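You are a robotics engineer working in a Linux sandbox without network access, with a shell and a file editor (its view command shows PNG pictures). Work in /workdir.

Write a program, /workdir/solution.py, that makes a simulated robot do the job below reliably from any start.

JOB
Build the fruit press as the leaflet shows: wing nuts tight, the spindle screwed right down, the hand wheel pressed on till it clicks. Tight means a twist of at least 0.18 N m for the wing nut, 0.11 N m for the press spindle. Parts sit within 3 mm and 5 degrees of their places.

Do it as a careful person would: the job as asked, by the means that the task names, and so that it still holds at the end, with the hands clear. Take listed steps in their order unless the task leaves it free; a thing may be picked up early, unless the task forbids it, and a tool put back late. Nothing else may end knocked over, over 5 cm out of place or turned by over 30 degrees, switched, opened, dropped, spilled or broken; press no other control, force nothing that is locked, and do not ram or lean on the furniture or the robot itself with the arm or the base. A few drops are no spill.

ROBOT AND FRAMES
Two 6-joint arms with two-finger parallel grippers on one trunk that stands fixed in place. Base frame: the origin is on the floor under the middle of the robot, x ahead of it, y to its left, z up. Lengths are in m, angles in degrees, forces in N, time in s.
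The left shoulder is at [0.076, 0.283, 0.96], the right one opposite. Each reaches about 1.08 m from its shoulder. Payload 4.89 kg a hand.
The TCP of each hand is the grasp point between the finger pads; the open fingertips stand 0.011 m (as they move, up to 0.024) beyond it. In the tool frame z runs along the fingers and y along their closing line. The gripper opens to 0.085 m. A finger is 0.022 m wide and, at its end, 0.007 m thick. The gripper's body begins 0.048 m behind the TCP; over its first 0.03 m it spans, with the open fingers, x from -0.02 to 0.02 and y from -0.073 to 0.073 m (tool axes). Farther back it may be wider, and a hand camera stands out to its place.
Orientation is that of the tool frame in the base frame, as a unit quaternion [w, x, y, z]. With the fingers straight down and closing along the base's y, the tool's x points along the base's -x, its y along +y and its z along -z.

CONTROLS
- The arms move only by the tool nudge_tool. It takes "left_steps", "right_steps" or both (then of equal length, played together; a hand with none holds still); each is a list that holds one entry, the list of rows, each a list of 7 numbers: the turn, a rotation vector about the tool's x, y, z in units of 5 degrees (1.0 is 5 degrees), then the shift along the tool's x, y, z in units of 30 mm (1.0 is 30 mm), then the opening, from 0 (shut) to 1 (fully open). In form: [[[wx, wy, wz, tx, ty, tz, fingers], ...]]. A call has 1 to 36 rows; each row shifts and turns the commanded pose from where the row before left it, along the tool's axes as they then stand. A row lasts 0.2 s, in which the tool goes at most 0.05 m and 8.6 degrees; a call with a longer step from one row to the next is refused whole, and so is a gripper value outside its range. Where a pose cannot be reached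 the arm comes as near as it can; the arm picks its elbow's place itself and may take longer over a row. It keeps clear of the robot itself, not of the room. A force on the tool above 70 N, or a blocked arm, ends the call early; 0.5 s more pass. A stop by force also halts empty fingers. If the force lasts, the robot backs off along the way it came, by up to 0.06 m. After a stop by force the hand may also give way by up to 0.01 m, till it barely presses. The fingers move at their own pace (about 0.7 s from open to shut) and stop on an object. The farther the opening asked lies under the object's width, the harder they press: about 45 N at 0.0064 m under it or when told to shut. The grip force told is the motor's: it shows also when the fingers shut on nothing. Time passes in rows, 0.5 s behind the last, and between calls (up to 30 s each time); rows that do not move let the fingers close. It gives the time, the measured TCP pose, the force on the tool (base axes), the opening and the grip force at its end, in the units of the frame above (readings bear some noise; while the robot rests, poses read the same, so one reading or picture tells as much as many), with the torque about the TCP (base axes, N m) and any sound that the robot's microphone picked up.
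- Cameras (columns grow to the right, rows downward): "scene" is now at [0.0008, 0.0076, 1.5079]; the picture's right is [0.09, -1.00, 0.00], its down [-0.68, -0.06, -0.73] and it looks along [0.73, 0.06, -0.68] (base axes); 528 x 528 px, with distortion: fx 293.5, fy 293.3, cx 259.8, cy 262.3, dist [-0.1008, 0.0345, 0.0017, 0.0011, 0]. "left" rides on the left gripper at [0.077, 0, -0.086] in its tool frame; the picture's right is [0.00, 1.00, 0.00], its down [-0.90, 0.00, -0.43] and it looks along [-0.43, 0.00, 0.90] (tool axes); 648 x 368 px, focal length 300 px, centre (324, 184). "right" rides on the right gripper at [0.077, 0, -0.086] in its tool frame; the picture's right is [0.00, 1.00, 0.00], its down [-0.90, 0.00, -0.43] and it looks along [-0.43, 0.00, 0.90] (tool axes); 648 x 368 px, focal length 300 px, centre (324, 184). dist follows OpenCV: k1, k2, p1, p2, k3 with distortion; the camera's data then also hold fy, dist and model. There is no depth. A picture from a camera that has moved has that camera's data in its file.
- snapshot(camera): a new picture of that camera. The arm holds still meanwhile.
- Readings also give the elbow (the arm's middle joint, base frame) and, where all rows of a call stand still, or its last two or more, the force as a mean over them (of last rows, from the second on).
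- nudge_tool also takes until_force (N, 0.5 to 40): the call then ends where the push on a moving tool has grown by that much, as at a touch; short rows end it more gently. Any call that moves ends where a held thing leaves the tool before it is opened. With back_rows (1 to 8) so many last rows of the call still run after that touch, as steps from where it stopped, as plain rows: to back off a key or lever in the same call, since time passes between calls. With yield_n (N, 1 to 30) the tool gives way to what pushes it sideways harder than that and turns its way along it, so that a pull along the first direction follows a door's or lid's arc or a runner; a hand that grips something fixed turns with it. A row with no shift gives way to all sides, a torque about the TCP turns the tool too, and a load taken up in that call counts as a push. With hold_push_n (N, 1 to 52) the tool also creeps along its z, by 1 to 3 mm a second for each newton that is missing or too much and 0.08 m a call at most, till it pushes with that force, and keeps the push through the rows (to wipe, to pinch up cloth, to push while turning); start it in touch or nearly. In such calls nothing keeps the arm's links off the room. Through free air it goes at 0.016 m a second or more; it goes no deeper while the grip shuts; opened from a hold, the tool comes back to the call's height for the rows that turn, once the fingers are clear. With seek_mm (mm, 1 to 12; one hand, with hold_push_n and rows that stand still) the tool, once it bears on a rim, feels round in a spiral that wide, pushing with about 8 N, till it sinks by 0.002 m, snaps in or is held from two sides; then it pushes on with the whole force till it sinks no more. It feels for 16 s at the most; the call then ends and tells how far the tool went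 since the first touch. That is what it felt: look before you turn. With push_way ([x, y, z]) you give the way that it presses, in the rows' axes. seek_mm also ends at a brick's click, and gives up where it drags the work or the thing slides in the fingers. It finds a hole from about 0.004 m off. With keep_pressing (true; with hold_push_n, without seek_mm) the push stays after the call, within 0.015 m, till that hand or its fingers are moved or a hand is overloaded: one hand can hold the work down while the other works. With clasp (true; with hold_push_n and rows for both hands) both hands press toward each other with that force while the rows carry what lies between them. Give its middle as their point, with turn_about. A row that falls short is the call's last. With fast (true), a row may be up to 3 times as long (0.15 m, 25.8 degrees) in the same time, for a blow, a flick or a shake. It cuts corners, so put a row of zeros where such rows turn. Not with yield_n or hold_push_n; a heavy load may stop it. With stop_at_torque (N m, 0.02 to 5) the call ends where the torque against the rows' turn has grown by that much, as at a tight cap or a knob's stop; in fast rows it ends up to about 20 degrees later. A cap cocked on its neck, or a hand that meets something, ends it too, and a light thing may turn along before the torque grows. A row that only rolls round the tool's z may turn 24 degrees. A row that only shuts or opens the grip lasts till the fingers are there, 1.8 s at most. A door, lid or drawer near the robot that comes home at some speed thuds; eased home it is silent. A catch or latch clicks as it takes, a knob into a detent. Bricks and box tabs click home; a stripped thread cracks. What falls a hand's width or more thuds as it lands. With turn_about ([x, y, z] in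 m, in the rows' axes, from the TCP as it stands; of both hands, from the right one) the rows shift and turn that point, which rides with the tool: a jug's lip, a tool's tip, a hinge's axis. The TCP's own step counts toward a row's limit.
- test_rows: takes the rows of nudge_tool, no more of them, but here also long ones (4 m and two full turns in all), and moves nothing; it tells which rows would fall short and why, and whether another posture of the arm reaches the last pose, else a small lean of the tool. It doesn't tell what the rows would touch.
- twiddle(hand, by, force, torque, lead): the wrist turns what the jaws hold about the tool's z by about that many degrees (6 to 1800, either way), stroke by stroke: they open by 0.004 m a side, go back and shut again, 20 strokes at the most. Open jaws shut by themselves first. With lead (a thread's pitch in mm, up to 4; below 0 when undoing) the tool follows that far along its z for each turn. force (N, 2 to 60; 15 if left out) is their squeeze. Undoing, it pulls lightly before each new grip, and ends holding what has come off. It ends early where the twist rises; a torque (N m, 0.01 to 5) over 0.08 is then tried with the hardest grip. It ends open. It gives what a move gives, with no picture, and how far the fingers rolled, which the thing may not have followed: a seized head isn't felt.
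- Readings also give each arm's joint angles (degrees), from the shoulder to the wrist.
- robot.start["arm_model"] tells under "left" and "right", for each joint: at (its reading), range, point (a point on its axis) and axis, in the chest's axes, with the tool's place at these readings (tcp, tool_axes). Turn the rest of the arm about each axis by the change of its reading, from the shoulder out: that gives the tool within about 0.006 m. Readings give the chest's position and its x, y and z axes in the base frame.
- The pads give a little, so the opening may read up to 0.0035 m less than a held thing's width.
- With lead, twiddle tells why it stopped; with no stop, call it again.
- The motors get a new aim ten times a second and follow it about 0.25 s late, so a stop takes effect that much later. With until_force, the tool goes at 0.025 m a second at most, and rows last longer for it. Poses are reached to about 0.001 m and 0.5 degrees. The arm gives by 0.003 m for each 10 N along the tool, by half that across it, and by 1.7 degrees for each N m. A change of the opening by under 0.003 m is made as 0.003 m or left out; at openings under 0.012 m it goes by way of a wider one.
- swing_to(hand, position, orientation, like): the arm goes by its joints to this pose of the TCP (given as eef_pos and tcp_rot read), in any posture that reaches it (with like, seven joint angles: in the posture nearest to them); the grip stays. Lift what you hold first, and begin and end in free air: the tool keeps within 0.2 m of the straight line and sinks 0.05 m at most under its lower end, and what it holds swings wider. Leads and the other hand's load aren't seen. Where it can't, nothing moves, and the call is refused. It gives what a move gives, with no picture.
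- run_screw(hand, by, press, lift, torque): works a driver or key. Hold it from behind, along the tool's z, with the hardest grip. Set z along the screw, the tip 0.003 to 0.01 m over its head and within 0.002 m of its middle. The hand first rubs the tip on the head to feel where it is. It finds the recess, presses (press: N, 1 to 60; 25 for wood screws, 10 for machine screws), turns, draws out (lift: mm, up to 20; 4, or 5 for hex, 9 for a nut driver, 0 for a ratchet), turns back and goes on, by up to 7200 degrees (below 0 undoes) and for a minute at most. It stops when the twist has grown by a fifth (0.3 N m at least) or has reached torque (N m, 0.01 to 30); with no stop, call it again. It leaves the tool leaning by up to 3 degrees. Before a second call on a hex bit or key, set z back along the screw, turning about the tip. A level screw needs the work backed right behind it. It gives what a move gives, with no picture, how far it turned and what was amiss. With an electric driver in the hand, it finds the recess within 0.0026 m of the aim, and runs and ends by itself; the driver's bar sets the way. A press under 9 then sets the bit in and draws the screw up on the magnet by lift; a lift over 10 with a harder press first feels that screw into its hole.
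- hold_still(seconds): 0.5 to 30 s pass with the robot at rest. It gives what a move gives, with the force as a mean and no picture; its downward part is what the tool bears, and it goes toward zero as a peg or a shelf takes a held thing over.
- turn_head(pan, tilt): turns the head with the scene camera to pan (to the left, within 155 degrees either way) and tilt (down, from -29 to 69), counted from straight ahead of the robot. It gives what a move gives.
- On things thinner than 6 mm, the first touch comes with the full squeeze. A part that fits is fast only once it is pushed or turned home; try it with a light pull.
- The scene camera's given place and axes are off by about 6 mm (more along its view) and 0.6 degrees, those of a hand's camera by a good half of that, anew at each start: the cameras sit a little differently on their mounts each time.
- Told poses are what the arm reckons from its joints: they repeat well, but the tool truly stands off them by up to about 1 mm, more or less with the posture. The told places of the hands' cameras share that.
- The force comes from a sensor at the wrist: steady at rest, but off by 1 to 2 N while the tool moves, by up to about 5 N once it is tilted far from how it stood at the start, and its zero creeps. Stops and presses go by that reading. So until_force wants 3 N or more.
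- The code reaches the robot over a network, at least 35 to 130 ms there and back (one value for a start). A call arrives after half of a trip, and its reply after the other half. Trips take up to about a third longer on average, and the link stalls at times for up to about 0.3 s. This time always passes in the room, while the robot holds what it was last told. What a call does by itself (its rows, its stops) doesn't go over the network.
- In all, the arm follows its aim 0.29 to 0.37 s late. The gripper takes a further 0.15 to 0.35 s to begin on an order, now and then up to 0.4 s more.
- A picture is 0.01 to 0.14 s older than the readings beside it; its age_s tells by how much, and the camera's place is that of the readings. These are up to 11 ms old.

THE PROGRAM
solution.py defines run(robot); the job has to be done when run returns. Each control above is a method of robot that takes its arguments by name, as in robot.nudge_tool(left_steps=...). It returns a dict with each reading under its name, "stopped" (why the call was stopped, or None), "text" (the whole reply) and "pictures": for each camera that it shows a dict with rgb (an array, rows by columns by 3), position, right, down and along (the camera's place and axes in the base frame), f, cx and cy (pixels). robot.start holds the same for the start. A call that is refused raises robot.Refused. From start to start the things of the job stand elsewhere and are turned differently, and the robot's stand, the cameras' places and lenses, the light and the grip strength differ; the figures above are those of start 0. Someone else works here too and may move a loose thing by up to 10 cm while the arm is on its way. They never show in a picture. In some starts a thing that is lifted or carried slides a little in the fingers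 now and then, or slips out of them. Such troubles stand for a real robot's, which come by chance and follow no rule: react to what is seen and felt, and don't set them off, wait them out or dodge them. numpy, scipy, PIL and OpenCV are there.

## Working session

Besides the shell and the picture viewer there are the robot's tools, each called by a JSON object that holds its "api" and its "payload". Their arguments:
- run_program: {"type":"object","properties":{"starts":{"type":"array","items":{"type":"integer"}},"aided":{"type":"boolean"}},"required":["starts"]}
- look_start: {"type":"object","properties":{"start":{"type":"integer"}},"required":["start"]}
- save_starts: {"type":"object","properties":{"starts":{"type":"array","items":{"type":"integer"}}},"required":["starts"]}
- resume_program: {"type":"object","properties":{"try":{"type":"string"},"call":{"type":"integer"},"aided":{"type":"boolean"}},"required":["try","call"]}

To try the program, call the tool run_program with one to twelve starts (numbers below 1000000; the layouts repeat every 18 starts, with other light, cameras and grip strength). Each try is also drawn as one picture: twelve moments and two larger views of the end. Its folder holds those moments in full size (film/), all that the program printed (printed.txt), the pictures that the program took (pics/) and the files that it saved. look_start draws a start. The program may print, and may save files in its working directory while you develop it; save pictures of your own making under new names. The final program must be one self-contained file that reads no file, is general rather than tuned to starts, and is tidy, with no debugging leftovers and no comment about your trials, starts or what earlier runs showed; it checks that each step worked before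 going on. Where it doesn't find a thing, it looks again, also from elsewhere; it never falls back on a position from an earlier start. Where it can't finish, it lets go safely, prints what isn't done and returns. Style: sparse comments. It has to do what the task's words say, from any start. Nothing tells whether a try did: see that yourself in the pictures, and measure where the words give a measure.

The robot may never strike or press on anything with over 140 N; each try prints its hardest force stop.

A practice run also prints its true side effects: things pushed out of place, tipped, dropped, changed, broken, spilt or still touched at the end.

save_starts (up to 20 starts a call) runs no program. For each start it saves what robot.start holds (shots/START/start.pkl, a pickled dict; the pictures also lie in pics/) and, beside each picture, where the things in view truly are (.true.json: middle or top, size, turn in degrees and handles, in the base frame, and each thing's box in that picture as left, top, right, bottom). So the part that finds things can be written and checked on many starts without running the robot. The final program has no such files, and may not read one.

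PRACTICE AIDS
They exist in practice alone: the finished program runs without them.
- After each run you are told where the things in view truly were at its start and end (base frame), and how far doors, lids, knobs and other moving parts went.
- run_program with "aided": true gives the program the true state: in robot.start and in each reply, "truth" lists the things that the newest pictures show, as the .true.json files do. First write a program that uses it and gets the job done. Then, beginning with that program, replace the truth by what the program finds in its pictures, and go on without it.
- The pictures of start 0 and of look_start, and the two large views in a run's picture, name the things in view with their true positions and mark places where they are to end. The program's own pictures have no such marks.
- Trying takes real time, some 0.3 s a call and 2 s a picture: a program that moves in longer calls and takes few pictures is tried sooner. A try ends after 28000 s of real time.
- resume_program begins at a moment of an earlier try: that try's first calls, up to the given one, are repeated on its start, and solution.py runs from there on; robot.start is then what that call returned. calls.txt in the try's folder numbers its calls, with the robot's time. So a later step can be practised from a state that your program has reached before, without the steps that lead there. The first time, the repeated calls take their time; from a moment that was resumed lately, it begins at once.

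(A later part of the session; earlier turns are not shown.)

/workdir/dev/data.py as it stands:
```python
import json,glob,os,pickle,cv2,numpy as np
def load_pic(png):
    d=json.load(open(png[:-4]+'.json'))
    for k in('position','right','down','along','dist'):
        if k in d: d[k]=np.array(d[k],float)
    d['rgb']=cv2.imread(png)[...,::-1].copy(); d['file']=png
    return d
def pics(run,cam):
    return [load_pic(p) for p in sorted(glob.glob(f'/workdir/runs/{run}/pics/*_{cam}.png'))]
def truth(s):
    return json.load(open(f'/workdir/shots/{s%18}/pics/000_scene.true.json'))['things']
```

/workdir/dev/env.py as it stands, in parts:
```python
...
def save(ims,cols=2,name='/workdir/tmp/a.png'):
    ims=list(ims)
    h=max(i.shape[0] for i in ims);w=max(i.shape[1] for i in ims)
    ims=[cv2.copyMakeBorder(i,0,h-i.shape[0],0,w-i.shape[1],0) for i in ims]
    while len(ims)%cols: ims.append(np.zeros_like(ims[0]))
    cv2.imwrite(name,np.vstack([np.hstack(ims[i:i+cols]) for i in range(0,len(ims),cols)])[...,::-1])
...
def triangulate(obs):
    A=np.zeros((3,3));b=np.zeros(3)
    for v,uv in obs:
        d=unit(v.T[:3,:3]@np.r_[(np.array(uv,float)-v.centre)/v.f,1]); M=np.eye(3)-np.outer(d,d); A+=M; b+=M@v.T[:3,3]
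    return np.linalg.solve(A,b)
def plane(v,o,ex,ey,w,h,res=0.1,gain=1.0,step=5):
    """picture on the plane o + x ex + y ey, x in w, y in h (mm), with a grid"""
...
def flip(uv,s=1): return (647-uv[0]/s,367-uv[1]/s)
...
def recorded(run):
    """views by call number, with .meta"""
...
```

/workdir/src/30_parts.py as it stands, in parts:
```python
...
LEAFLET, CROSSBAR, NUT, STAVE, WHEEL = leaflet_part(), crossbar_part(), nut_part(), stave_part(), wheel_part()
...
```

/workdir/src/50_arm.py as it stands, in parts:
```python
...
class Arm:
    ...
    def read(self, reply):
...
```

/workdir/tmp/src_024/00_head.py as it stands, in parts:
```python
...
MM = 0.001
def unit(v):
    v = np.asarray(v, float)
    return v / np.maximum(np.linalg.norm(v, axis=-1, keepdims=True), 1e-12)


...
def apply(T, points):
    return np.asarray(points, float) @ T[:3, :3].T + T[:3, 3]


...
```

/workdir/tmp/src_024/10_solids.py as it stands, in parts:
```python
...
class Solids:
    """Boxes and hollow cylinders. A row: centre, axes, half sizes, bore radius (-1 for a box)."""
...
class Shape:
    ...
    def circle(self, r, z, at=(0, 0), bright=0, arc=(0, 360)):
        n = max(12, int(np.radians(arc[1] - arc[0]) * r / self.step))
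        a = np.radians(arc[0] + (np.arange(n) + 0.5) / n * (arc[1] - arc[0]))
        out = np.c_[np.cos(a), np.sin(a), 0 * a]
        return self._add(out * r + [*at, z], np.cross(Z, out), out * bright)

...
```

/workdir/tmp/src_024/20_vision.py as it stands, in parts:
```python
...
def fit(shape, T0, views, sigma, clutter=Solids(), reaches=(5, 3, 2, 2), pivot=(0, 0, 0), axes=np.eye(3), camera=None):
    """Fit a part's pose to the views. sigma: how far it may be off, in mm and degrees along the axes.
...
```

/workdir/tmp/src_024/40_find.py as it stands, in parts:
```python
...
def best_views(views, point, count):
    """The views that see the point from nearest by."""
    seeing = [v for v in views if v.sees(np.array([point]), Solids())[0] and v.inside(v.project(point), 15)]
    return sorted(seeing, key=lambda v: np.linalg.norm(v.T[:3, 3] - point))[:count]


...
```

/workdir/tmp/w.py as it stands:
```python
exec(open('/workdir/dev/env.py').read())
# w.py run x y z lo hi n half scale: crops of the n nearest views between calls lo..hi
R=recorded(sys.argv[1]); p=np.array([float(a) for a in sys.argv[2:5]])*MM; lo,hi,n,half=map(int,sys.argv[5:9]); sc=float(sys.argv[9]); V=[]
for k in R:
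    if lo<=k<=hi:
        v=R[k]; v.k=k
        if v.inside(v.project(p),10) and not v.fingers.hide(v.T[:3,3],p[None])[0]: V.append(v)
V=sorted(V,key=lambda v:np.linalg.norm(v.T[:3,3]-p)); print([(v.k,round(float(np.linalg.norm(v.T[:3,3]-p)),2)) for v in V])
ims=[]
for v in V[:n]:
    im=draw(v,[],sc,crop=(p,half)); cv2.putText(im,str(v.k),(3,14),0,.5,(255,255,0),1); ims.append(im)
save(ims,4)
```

View /workdir/tmp/a.png

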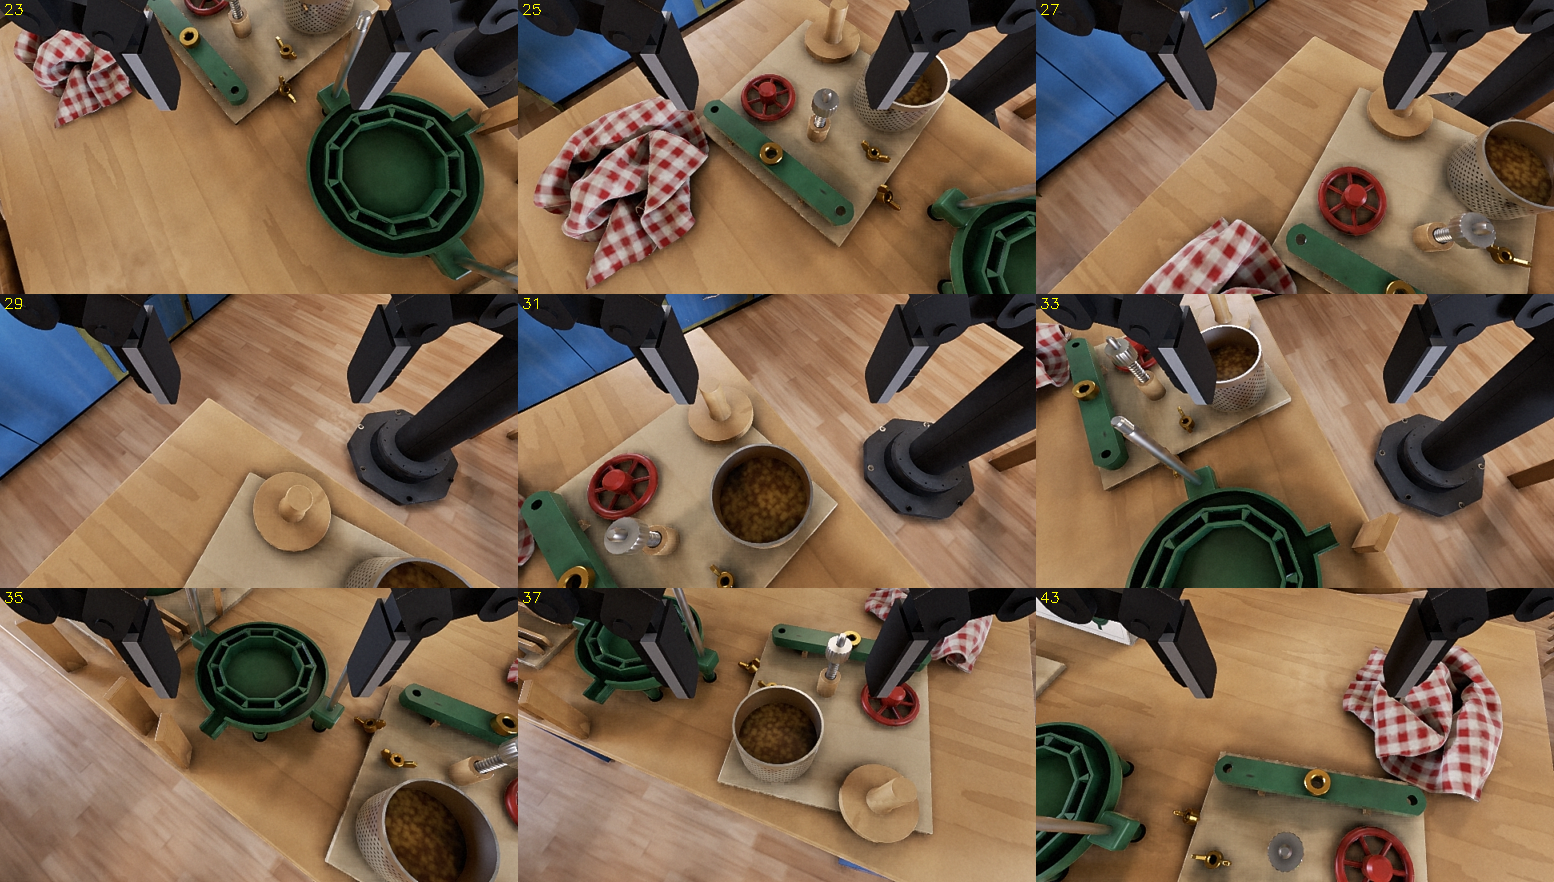

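```bash
cd /workdir; cat > tmp/t5.py <<'EOF'
exec(open('/workdir/dev/env.py').read())
R=recorded('026_start11'); 
p=triangulate([(R[25],flip(((886-518)/.8,196/.8))),(R[43],flip(((1186-1036)/.8,(817-588)/.8))),(R[35],flip((370/.8,(724-588)/.8)))]); print(p*1000)
EOF
python tmp/t5.py; python tmp/w.py 026_start11 822 -46 750 0 700 12 40 5
```

```text
[809.4805 -42.6026 755.4701]
[(428, 0.2), (421, 0.26), (182, 0.28), (609, 0.29), (188, 0.29), (178, 0.29), (558, 0.3), (90, 0.31), (225, 0.31), (85, 0.31), (102, 0.31), (93, 0.31), (465, 0.32), (483, 0.32), (471, 0.32), (376, 0.32), (495, 0.32), (477, 0.32), (501, 0.32), (507, 0.32), (489, 0.32), (447, 0.32), (459, 0.32), (453, 0.32), (607, 0.32), (517, 0.32), (221, 0.33), (231, 0.33), (536, 0.33), (611, 0.33), (433, 0.33), (43, 0.33), (526, 0.34), (532, 0.34), (265, 0.34), (245, 0.34), (431, 0.34), (12, 0.35), (597, 0.35), (530, 0.35), (25, 0.35), (587, 0.35), (441, 0.35), (619, 0.35), (334, 0.35), (326, 0.35), (589, 0.35), (271, 0.36), (263, 0.36), (251, 0.36), (83, 0.36), (243, 0.36), (124, 0.36), (204, 0.36), (519, 0.36), (23, 0.36), (16, 0.36), (133, 0.37), (322, 0.37), (439, 0.37), (33, 0.37), (556, 0.37), (544, 0.37), (128, 0.37), (348, 0.37), (528, 0.37), (613, 0.37), (209, 0.37), (200, 0.38), (166, 0.38), (303, 0.38), (52, 0.38), (59, 0.38), (646, 0.38), (418, 0.38), (346, 0.38), (35, 0.39), (354, 0.39), (550, 0.39), (48, 0.39), (599, 0.4), (8, 0.4), (81, 0.4), (605, 0.41), (19, 0.41), (370, 0.41), (546, 0.41), (601, 0.41), (396, 0.41), (21, 0.41), (126, 0.41), (624, 0.41), (37, 0.41), (366, 0.42), (154, 0.42), (41, 0.43), (591, 0.43), (149, 0.43), (6, 0.44), (658, 0.44), (648, 0.45), (583, 0.46), (147, 0.46), (636, 0.46), (603, 0.47), (617, 0.47), (50, 0.47), (554, 0.48), (390, 0.48), (39, 0.49), (388, 0.5), (4, 0.5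), (552, 0.51), (656, 0.61)]
```

View /workdir/tmp/a.png

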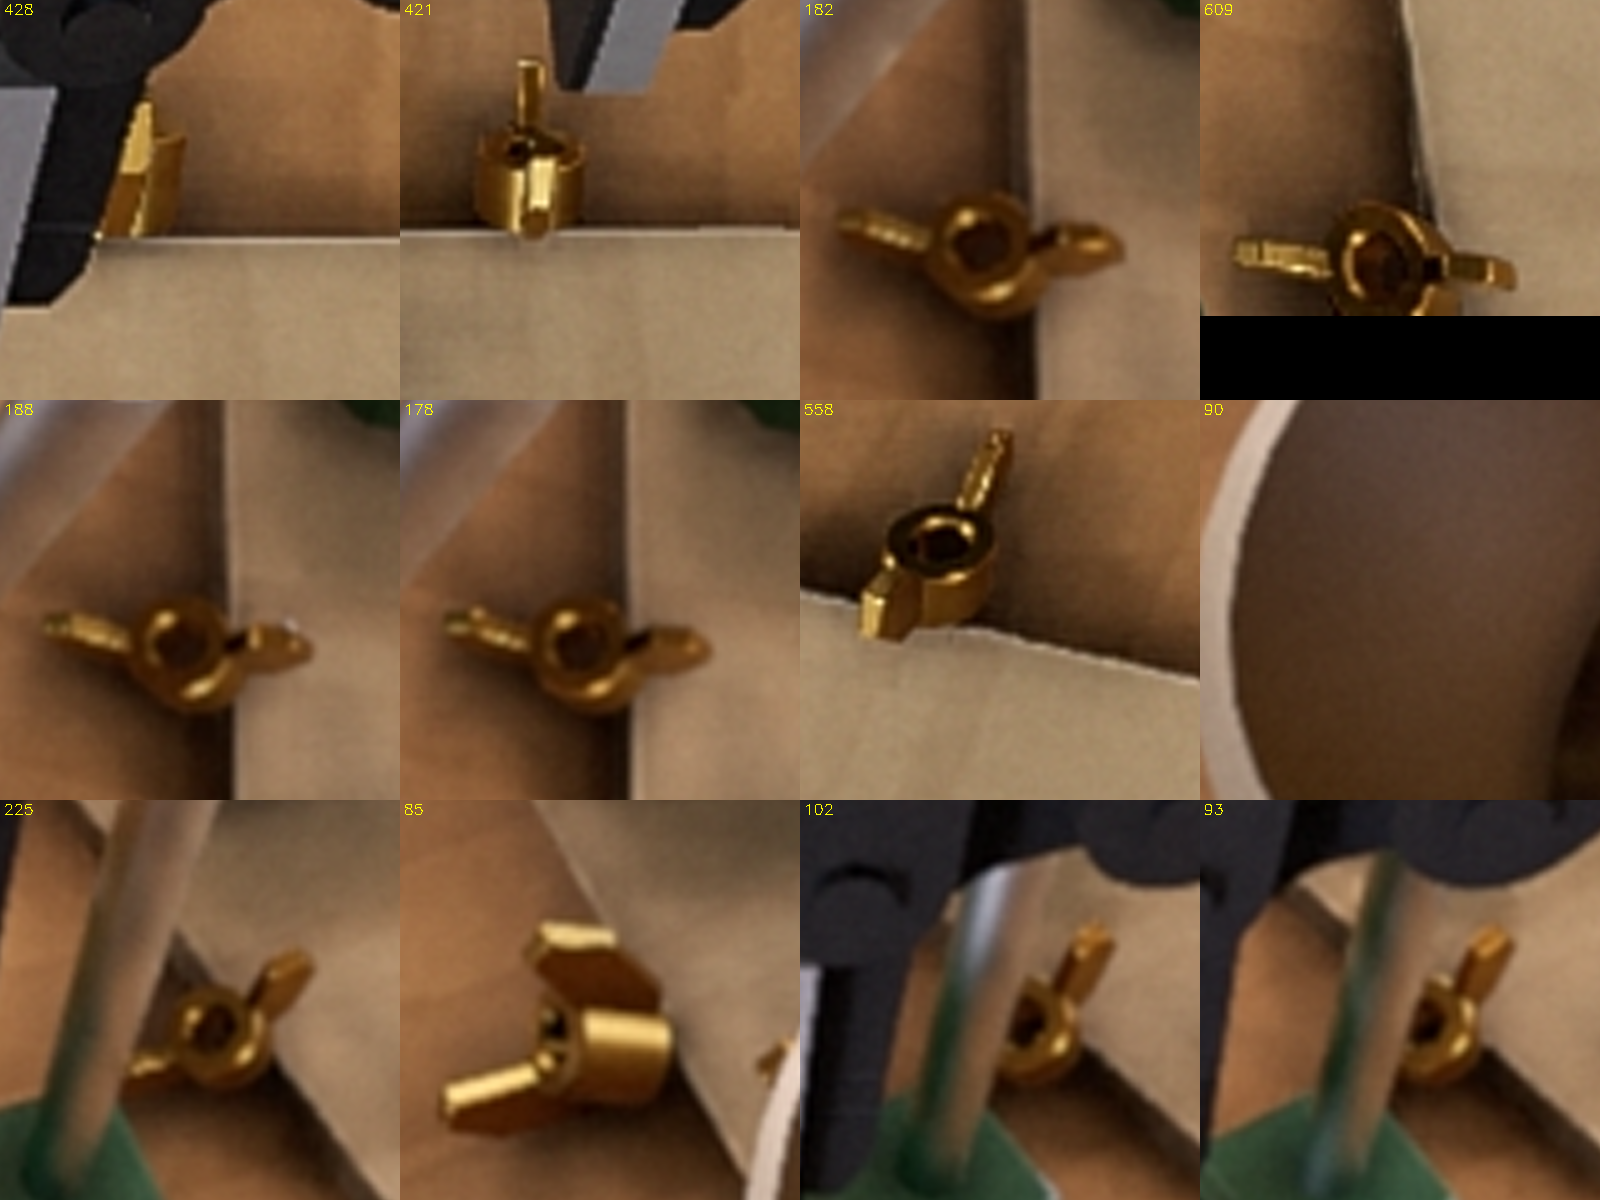

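```bash
cd /workdir; cat > tmp/t6.py <<'EOF'
exec(open('/workdir/dev/env.py').read())
R=recorded('026_start9'); V=[R[k] for k in R if 660<=k<=691 and R[k].meta['side']=='right']
T=[t for t in R[700 if 700 in R else min(k for k in R if k>692)].things if t.part is NUT and t.T[2,3]<.8][0].T
p=apply(T,NUT.middle); V=best_views(V,p,9)
f=fit(NUT.shape,T,V,(3,3,3,5,5,5),Solids(),(3,2,2,1.5),NUT.middle); T=f.T; print(f.score,T[:3,:3].round(2))
V.sort(key=lambda v:-abs(unit(v.T[:3,3]-p)@T[:3,1]))
ims=[]
for v in V[:4]:
    im=plane(v,T[:3,3]+T[:3,1]*1.8*MM*np.sign(T[2,1]),T[:3,0],T[:3,2],(-28,28),(-6,28),0.07,1.2)
    for r in NUT.shape.edges:
        if abs(abs(r[1])-1.8*MM)<.3*MM: cv2.circle(im,(int((r[0]/MM+28)/.07),int((28-r[2]/MM)/.07)),2,(255,0,0),-1)
    ims.append(im)
save(ims,2)
EOF
python tmp/t6.py
```

```text
0.4160110317243127 [[-0.94  0.31 -0.15]
 [-0.15  0.02  0.99]
 [ 0.31  0.95  0.03]]
```

View /workdir/tmp/a.png

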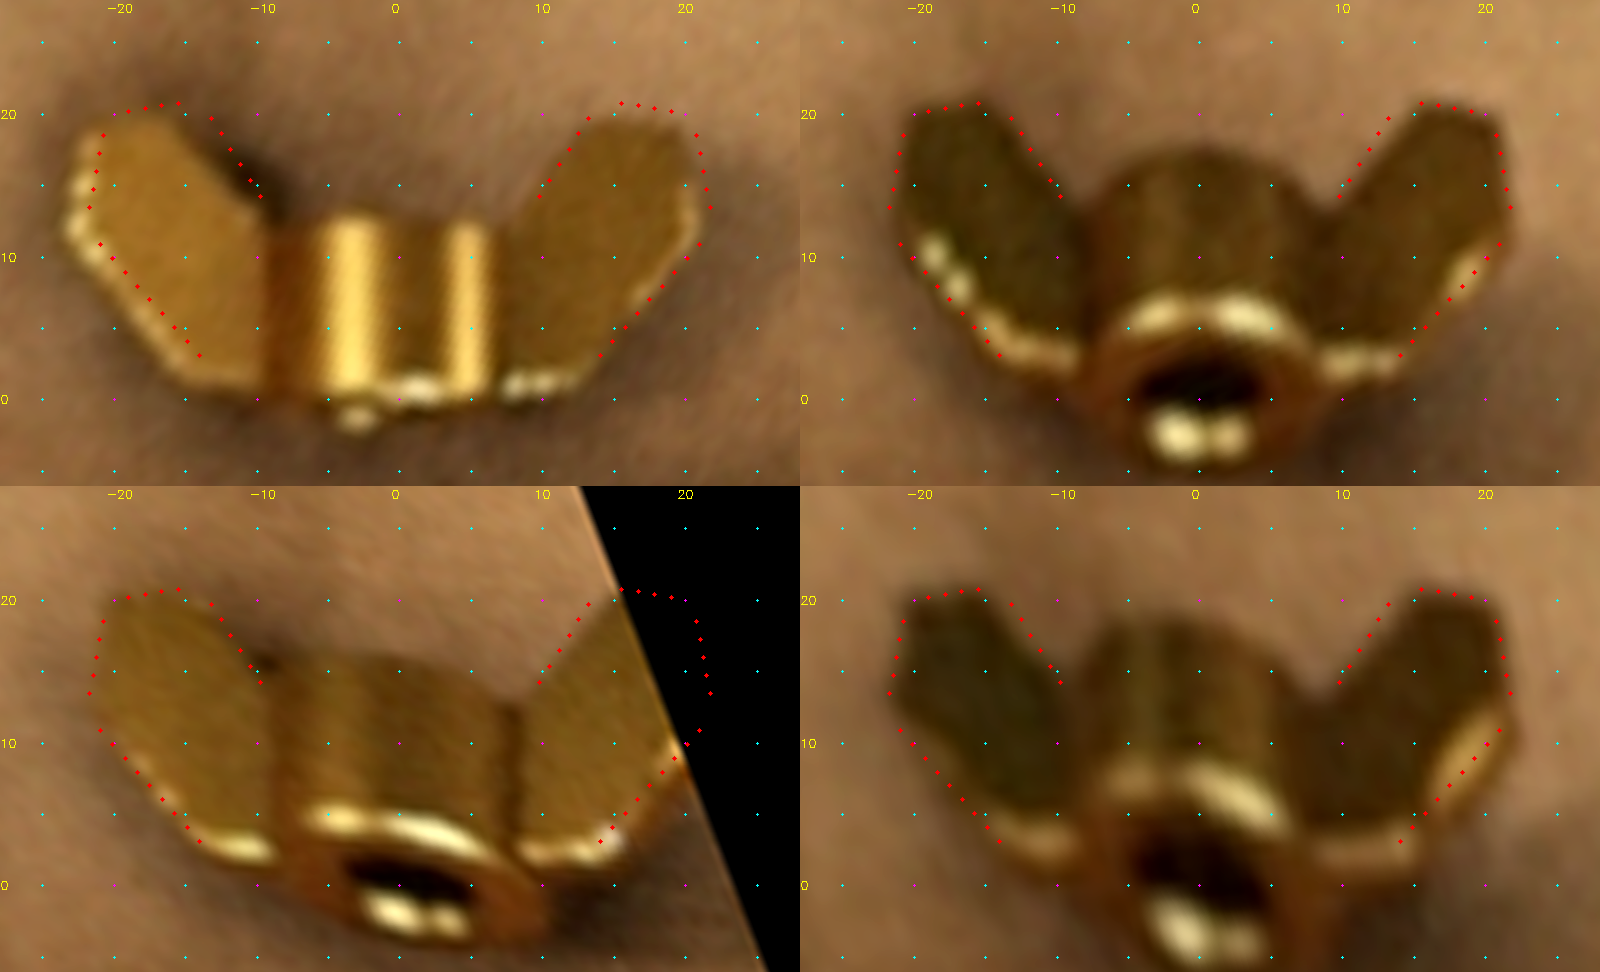

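```bash
cd /workdir; wc -l src/*; cat src/00_head.py src/10_solids.py src/20_vision.py
```

```text
    70 src/00_head.py
   185 src/10_solids.py
   187 src/20_vision.py
   187 src/30_parts.py
   197 src/40_find.py
   165 src/50_arm.py
   255 src/60_cell.py
   455 src/65_handle.py
   295 src/70_job.py
  1996 total
import copy
import functools
import itertools
import math

import cv2
import numpy as np
from scipy.spatial.transform import Rotation

X, Y, Z = np.eye(3)
MM = 0.001


def unit(v):
    v = np.asarray(v, float)
    return v / np.maximum(np.linalg.norm(v, axis=-1, keepdims=True), 1e-12)


def turn(axis, degrees):
    return Rotation.from_rotvec(unit(axis) * np.radians(degrees)).as_matrix()


def pose(p=(0, 0, 0), R=np.eye(3)):
    T = np.eye(4)
    T[:3, :3], T[:3, 3] = R, p
    return T


def inv(T):
    return pose(-T[:3, :3].T @ T[:3, 3], T[:3, :3].T)


def apply(T, points):
    return np.asarray(points, float) @ T[:3, :3].T + T[:3, 3]


def shifted(T, by):
    return pose(T[:3, 3] + by, T[:3, :3])


def rotvec(R):
    return Rotation.from_matrix(R).as_rotvec()


def from_rotvec(w):
    return Rotation.from_rotvec(w).as_matrix()


def angle(a, b):
    return np.degrees(np.arccos(np.clip(unit(a) @ unit(b), -1, 1)))


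def heading(v):
    return np.degrees(np.arctan2(v[1], v[0]))


def gap(A, B):
    return np.linalg.norm(A[:3, 3] - B[:3, 3])


def twist(A, B):
    return np.degrees(np.linalg.norm(rotvec(A[:3, :3].T @ B[:3, :3])))


def align(a, b):
    """The smallest rotation that takes direction a to direction b."""
    axis = np.cross(a, b)
    if np.linalg.norm(axis) < 1e-9:
        axis = np.cross(a, X if abs(a[0]) < 0.9 else Y)
    return turn(axis, angle(a, b))


# ---------------------------------------------------------------- solids and edge models

class Solids:
    """Boxes and hollow cylinders. A row: centre, axes, half sizes, bore radius (-1 for a box)."""

    def __init__(self, rows=()):
        self.rows = np.array(rows, float).reshape(-1, 16)
        self.c, self.half, self.bore = self.rows[:, :3], self.rows[:, 12:15], self.rows[:, 15]
        self.R = self.rows[:, 3:12].reshape(-1, 3, 3)
        self.radius = np.linalg.norm(self.half, axis=1)
        extent = (np.abs(self.R) @ self.half[..., None])[..., 0]
        self.lo, self.hi = self.c - extent, self.c + extent

    def __add__(self, other):
        return Solids(np.vstack([self.rows, other.rows]))

    def moved(self, T):
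        return Solids(np.c_[apply(T, self.c), (T[:3, :3] @ self.R).reshape(-1, 9), self.half, self.bore])

    def near(self, p, reach):
        return Solids(self.rows[self.distances(np.reshape(p, (1, 3)))[:, 0] < reach])

    def local(self, points):
        return (points[None] - self.c[:, None]) @ self.R

    def distances(self, points):
        q = np.abs(self.local(points))
        d = q - self.half[:, None]
        k = self.bore >= 0
        r = np.hypot(q[k, :, 0], q[k, :, 1])
        bore = self.bore[k, None]
        d[k, :, 0] = np.maximum(r - self.half[k, None, 0], np.where(bore > 0, bore - r, -1))
        d[k, :, 1] = -1
        return np.linalg.norm(np.maximum(d, 0), axis=2) + np.minimum(d.max(2), 0)

    def distance(self, points):
        return self.distances(points).min(0, initial=1.0)

    def room(self, points, enough):
        """The least distance to the points, as far as it is less than enough."""
        close = ((self.lo < points.max(0) + enough) & (self.hi > points.min(0) - enough)).all(1)
        if not close.any():
            return enough
        points = points[points[:, 2] < self.hi[close, 2].max() + enough]
        return Solids(self.rows[close]).distances(points).min(initial=enough)

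    def skin(self, step):
        """Points on the surfaces, at most about a step apart."""
        points = []
        for c, R, half, bore in zip(self.c, self.R, self.half, self.bore):
            xs, ys, zs = (np.linspace(-h, h, int(2 * h / step) + 2) for h in half)
            if bore < 0:
                q = np.array(list(itertools.product(xs, ys, zs)))
                q = q[(np.abs(q) > half - 1e-9).any(1)]
            else:
                a = np.linspace(0, 2 * np.pi, max(8, int(6.3 * half[0] / step)), endpoint=False)
                rings = [(half[0], z) for z in zs] + [(r, z) for z in zs[[0, -1]] for r in np.arange(bore, half[0], step)]
                q = np.vstack([np.c_[r * np.cos(a), r * np.sin(a), z + 0 * a] for r, z in rings])
            points.append(c + q @ R.T)
        return np.vstack(points)

    def hide(self, eye, points, slack=1.2 * MM):
        """Which of the points are hidden from the eye."""
        if not len(points) or not len(self.rows):
            return np.zeros(len(points), bool)
        rays = points - eye
        length = np.linalg.norm(rays, axis=1)
        rays = rays / length[:, None]
        to = self.c - eye
        along = to @ rays.T
        close = (to ** 2).sum(1)[:, None] - along ** 2 < self.radius[:, None] ** 2
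        i, j = np.nonzero(close & (along - self.radius[:, None] < length))
        o = np.einsum('nk,nkl->nl', -to[i], self.R[i])
        d = np.einsum('nk,nkl->nl', rays[j], self.R[i])
        d = np.where(np.abs(d) < 1e-9, 1e-9, d)
        half, bore = self.half[i] - 0.1 * MM, self.bore[i]
        a, b = (-half - o) / d, (half - o) / d
        enter = np.maximum(np.minimum(a, b).max(1), 0.01)
        leave = np.minimum(np.maximum(a, b).min(1), length[j] - slack)
        dd = (d[:, :2] ** 2).sum(1)
        mid = -(o[:, :2] * d[:, :2]).sum(1) / dd
        miss = (o[:, :2] ** 2).sum(1) - mid ** 2 * dd
        outer = np.where(bore >= 0, np.sqrt(np.maximum(half[:, 0] ** 2 - miss, 0) / dd), np.inf)
        inner = np.where(bore > 0, np.sqrt(np.maximum((bore + 0.1 * MM) ** 2 - miss, 0) / dd), 0)
        enter, leave = np.maximum(enter, mid - outer), np.minimum(leave, mid + outer)
        hit = (leave > enter) & ((enter < mid - inner) | (leave > mid + inner))
        return np.bincount(j[hit], minlength=len(points)) > 0


class Shape:
    """A part's solids and the edges that pictures show of it; lengths are given in mm."""

    def __init__(self, step=2.5):
        self.step = step
        self.solids = Solids()
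        self.edges = np.zeros((0, 9))
        self.outlines = []

    def _add(self, points, tangents, bright):
        rows = np.c_[points * MM, np.broadcast_to(tangents, points.shape), np.broadcast_to(bright, points.shape)]
        self.edges = np.vstack([self.edges, rows])
        return self

    def line(self, a, b, bright=(0, 0, 0)):
        a, b = np.array(a, float), np.array(b, float)
        length = np.linalg.norm(b - a)
        n = max(2, int(round(length / self.step)))
        margin = min(1.5 / length, 0.3)
        return self._add(a + np.linspace(margin, 1 - margin, n)[:, None] * (b - a), unit(b - a), bright)

    def path(self, corners):
        for a, b in zip(corners, corners[1:]):
            self.line(a, b)
        return self

    def circle(self, r, z, at=(0, 0), bright=0, arc=(0, 360)):
        n = max(12, int(np.radians(arc[1] - arc[0]) * r / self.step))
        a = np.radians(arc[0] + (np.arange(n) + 0.5) / n * (arc[1] - arc[0]))
        out = np.c_[np.cos(a), np.sin(a), 0 * a]
        return self._add(out * r + [*at, z], np.cross(Z, out), out * bright)

    def box(self, lo, hi, R=np.eye(3), edges=True):
        lo, hi = np.array(lo, float), np.array(hi, float)
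        self.solids += Solids([[*R @ (lo + hi) / 2 * MM, *R.ravel(), *np.abs(hi - lo) / 2 * MM, -1]])
        for a in itertools.product((0, 1), repeat=3) if edges else ():
            for k in np.nonzero(np.array(a) == 0)[0]:
                self.line(R @ np.where(a, hi, lo), R @ np.where(a + np.eye(3)[k], hi, lo))
        return self

    def cylinder(self, r, z0, z1, bore=0, at=(0, 0), R=np.eye(3), rims=True, sides=True):
        centre = R @ [*at, (z0 + z1) / 2] * MM
        self.solids += Solids([[*centre, *R.ravel(), r * MM, r * MM, (z1 - z0) / 2 * MM, bore * MM]])
        for z in (z0, z1) if rims else ():
            for radius in (r, bore) if bore else (r,):
                self.circle(radius, z, at)
        if sides:
            heights = np.linspace(z0 + 1.5, z1 - 1.5, max(2, int((z1 - z0) / self.step)))
            self.outlines.append((np.array(at) * MM, r * MM, heights * MM))
        return self

    def beam(self, a, b, half_x, half_width):
        """A solid bar between two points of the y-z plane."""
        a, b = np.array([0, *a], float), np.array([0, *b], float)
        R = np.c_[X, np.cross(unit(b - a), X), unit(b - a)]
        margin = np.array([half_x, half_width, half_width * 0.6])
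        return self.box(a @ R - margin, b @ R + margin, R, edges=False)

    def samples(self, eye):
        """Edge points, tangents and brighter sides as seen from an eye in the part's frame."""
        rows = [self.edges]
        for at, r, heights in self.outlines:
            to = eye[:2] - at
            far = np.linalg.norm(to)
            for side in (-1, 1) if far > 1.3 * r else ():
                a = np.arctan2(to[1], to[0]) + side * np.arccos(r / far)
                row = np.array([at[0] + r * np.cos(a), at[1] + r * np.sin(a), 0, 0, 0, 1, 0, 0, 0])
                rows.append(row + heights[:, None] * np.eye(9)[2])
        rows = np.vstack(rows)
        return rows[~self.solids.hide(eye, rows[:, :3])]


def fingertip(width):
    """How far the fingertips stand beyond the TCP at this opening."""
    return np.sqrt(0.0575 ** 2 - (width / 2 - 0.0057) ** 2) - 0.033


@functools.cache
def hand_model(width_mm):
    """The hand's solids in the tool frame, and points on the pads and on the rest of it."""
    w, t = width_mm / 2, fingertip(width_mm * MM) / MM
    pads, links, body = Shape(), Shape(), Shape()
    for k in (-1, 1):
        pads.box((-11, k * w, t - 38), (11, k * (w + 7.5), t), edges=False)
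        pads.box((-7.5, k * (w + 7), t - 38), (7.5, k * (w + 13), t - 6), edges=False)
        links.beam((k * (w + 7), t - 44), (k * 13, -62), 19.5, 6)
        links.beam((k * (w + 7), t - 45), (k * (w + 26), t - 48), 13.5, 6)
        links.beam((k * (w + 26), t - 47), (k * (56 + w / 6), -66 - w / 2.2), 13.5, 7)
    links.box((-16, -24, -60), (16, 24, -48), edges=False)
    body.box((-19.5, -54, -92), (19.5, 54, -58), edges=False)
    body.cylinder(39, -295, -99)
    camera = Shape().box((64, -15, -116), (101, 15, -83), edges=False).box((37, -7, -126), (64, 7, -104), edges=False)
    rest = np.vstack([links.solids.skin(8 * MM), (body.solids + camera.solids).skin(13 * MM)])
    return pads.solids + links.solids + body.solids, pads.solids.skin(5 * MM), rest


# ---------------------------------------------------------------- pictures

FINE = np.float32(128)


def sample(image, uv):
    values = cv2.remap(image, np.ascontiguousarray(uv, np.float32), None, cv2.INTER_LINEAR)
    return values / FINE if image.dtype == np.int16 else values


def packed(image):
    return np.clip(np.round(image * FINE), -32767, 32767).astype(np.int16)


def camera_axes(picture):
    return Rotation.from_matrix(np.c_[picture['right'], picture['down'], picture['along']]).as_matrix()


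class Camera:
    """A hand camera; fix is its true pose relative to the told one."""

    def __init__(self):
        self.fix = np.eye(4)


class View:
    def __init__(self, picture, camera, told, tool, width):
        self.camera, self.told, self.tool = camera, told, tool
        self.f, self.centre = picture['f'], np.array([picture['cx'], picture['cy']]) - 0.5
        rgb = cv2.GaussianBlur(picture['rgb'].astype(np.float32), (0, 0), 0.7)
        self.rgb, self.size = np.round(rgb).astype(np.uint8), np.array(rgb.shape[1::-1])
        self.fresh = np.full(rgb.shape[:2], 255, np.uint8)
        self.fingers = hand_model(round(width / MM))[0].moved(tool)
        mix = np.array([[0.4, 0.45, 0.15], [0.8, -0.8, 0], [0.3, 0.3, -0.6]], np.float32)
        channels = rgb @ mix.T
        channels[..., 1:] = cv2.GaussianBlur(channels[..., 1:], (0, 0), 0.7)
        level = np.sqrt(cv2.GaussianBlur(channels[..., 0], (0, 0), 4) + 15)[..., None]
        gx, gy = cv2.Scharr(channels, -1, 1, 0) / level, cv2.Scharr(channels, -1, 0, 1) / level
        grain = np.percentile(np.sqrt((gx ** 2 + gy ** 2).sum(2)), 25)
        self.gx, self.gy = packed(gx / (grain + 1)), packed(gy / (grain + 1))

    @property
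    def T(self):
        return self.told @ self.camera.fix

    def ridges(self):
        """Thinned edges as the products of their normals' parts, and where the fingers leave the view free."""
        gx, gy = self.gx / FINE, self.gy / FINE
        a, b, c = ((p * q).sum(2) for p, q in ((gx, gx), (gx, gy), (gy, gy)))
        power = np.hypot(a - c, 2 * b)
        normal = cv2.merge(cv2.polarToCart(None, np.arctan2(2 * b, a - c) / 2))
        grid = np.dstack(np.meshgrid(*map(np.arange, self.size)))
        crest = (power >= sample(power, grid + normal)) & (power > sample(power, grid - normal))
        trust = crest * power / (power + 9)
        nx, ny = cv2.split(normal)
        ridges = cv2.GaussianBlur(np.dstack([nx * nx, nx * ny, ny * ny]) * trust[..., None] * 2.3, (0, 0), 1.0)
        rays = np.dstack([(grid[::4, ::4] + 1.5 - self.centre) / self.f, np.ones(grid[::4, ::4].shape[:2])])
        hidden = self.fingers.hide(self.T[:3, 3], apply(self.T, rays.reshape(-1, 3))).reshape(rays.shape[:2])
        free = cv2.resize(cv2.erode(np.float32(~hidden), np.ones((3, 3))), tuple(self.size))
        return packed(np.dstack([ridges, free]))

    def project(self, points):
        q = apply(inv(self.T), points)
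        return q[..., :2] / np.maximum(q[..., 2:], 1e-3) * self.f + self.centre

    def inside(self, uv, margin=4):
        return ((uv > margin) & (uv < self.size - 1 - margin)).all(-1)

    def sees(self, points, clutter):
        seen = self.inside(self.project(points))
        seen[seen] = ~(self.fingers + clutter).hide(self.T[:3, 3], points[seen])
        return seen

    def colours(self, points):
        return sample(self.rgb, self.project(points)[None])[0]

    def without(self, things):
        """This view with the edges of known things left out."""
        mask = np.full(self.size[::-1], 255, np.uint8)
        clutter = solids_of(things)
        for thing in things:
            rows = thing.part.shape.samples(apply(inv(thing.T), self.T[:3, 3]))
            rows = rows[self.sees(apply(thing.T, rows[:, :3]), clutter)]
            ends = [self.project(apply(thing.T, rows[:, :3] + k * rows[:, 3:6] * thing.part.shape.step * MM)) for k in (-0.6, 0.6)]
            cv2.polylines(mask, np.round(np.stack(ends, 1)).astype(np.int32), False, 0, 3)
        view = copy.copy(self)
        view.fresh = cv2.GaussianBlur(mask, (0, 0), 0.8)
        return view

    def probe(self, shape, T, reach, clutter):
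        """For each visible edge point of the part: the edge strength along its normal."""
        C = self.T
        rows = shape.samples(apply(inv(T), C[:3, 3]))
        rows = rows[self.sees(apply(T, rows[:, :3]), clutter)]
        points = apply(T, rows[:, :3])
        uv = self.project(points)
        tangent = self.project(points + rows[:, 3:6] @ T[:3, :3].T * MM) - uv
        keep = np.linalg.norm(tangent, axis=1) > 0.25 * self.f * MM / np.linalg.norm(points - C[:3, 3], axis=1)
        keep &= self.fresh[tuple(np.round(uv).astype(int).T[::-1])] > 127
        rows, points, uv, tangent = rows[keep], points[keep], uv[keep], unit(tangent[keep])
        if len(rows) < 3:
            return None
        normal = tangent[:, ::-1] * [-1, 1]
        bright = np.sign(((self.project(points + rows[:, 6:] @ T[:3, :3].T * MM) - uv) * normal).sum(1))
        bright *= np.abs(rows[:, 6:]).sum(1) > 0
        offsets = np.arange(-reach, reach + 0.1, 0.5 if reach < 5 else 1)
        grid = uv[:, None] + offsets[:, None] * normal[:, None]
        gx, gy = (sum(sample(g, grid + k * tangent[:, None]) for k in (-1.2, 0, 1.2)) / 3
                  for g in (self.gx, self.gy))
        across = gx * normal[:, None, :1] + gy * normal[:, None, 1:]
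        along = gx * tangent[:, None, :1] + gy * tangent[:, None, 1:]
        strength = np.sqrt(np.maximum((across ** 2).sum(2) - 2 * (along ** 2).sum(2), 0))
        strength *= across[..., 0] * bright[:, None] >= 0
        return points, normal, offsets, strength, np.abs(rows[:, 3:6]).argmax(1)

    def match(self, shape, T, reach, clutter):
        """Edge points, their normals, the offsets to the picture's edges in px, the trust in those, and their ways."""
        found = self.probe(shape, T, reach, clutter)
        if found is None:
            return None
        points, normal, offsets, s, ways = found
        peak = (s[:, 1:-1] > s[:, :-2]) & (s[:, 1:-1] >= s[:, 2:])
        trust = peak * s[:, 1:-1] ** 2 / (s[:, 1:-1] ** 2 + 9)
        k = (trust * s[:, 1:-1] ** 0.3 * np.exp(-(offsets[1:-1] / reach) ** 2 * 1.5)).argmax(1)
        i = np.arange(len(k))
        a, b, c = s[i, k], s[i, k + 1], s[i, k + 2]
        fine = np.clip(0.5 * (c - a) / np.maximum(2 * b - a - c, 1e-6), -0.5, 0.5)
        return points, normal, offsets[k + 1] + fine * (offsets[1] - offsets[0]), trust[i, k], ways

    def slopes(self, points, normal):
        """The shift of points along the picture's normals (px) for each metre that they move."""
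        C = self.T
        q = apply(inv(C), points)
        g = np.c_[normal, -(normal * q[:, :2]).sum(1) / q[:, 2]] * self.f / q[:, 2:]
        return g @ C[:3, :3].T


class Fit:
    """A fitted pose, and the shares of its edge points that lie on (score) and near (support) edges in the pictures."""

    def __init__(self, T, count=0, score=0.0, support=0.0):
        self.T, self.count, self.score, self.support = T, count, score, support


def fit(shape, T0, views, sigma, clutter=Solids(), reaches=(5, 3, 2, 2), pivot=(0, 0, 0), axes=np.eye(3), camera=None):
    """Fit a part's pose to the views. sigma: how far it may be off, in mm and degrees along the axes.
    With a camera, that camera's mounting is fitted as well."""
    sigma = np.r_[np.array(sigma[:3]) * MM, np.radians(sigma[3:])]
    if camera:
        sigma = np.r_[sigma, [3 * MM] * 3, np.radians([0.35] * 3)]
    x = np.zeros(len(sigma))
    if camera:
        x[6:] = np.r_[camera.fix[:3, 3], rotvec(camera.fix[:3, :3])]
    T, about = T0, apply(T0, pivot)
    for reach in reaches:
        J, r, trust, ways = [], [], [], []
        for view in views:
            found = view.match(shape, T, reach, clutter)
            if found is None:
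                continue
            points, normal, offset, weight, way = found
            g = view.slopes(points, normal)
            columns = [g @ axes, np.cross(points - apply(T, pivot), g) @ axes]
            if camera:
                C = view.T
                columns += [-g @ C[:3, :3], -np.cross(points - C[:3, 3], g) @ C[:3, :3]]
            J.append(np.hstack(columns))
            r.append(offset)
            trust.append(weight)
            ways.append(way)
        if not J:
            return Fit(T)
        J, r, trust, ways = map(np.concatenate, (J, r, trust, ways))
        step = np.zeros(len(x))
        for scale in np.geomspace(reach, max(0.5, reach / 6), 6):
            w = trust / (1 + ((r - J @ step) / scale) ** 2) ** 2
            H = J.T @ (J * w[:, None]) + np.diag(sigma ** -2.0)
            step = np.linalg.solve(H, J.T @ (w * r) - x / sigma ** 2)
        x += step
        T = pose(about + axes @ x[:3], from_rotvec(axes @ x[3:6])) @ shifted(T0, -about)
        if camera:
            camera.fix = pose(x[6:9], from_rotvec(x[9:]))
    shares = (np.average(trust * np.exp(-((r - J @ step) / px) ** 2), weights=np.bincount(ways)[ways] ** -0.5) for px in (1, 2.2))
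    return Fit(T, len(r), *shares)
```

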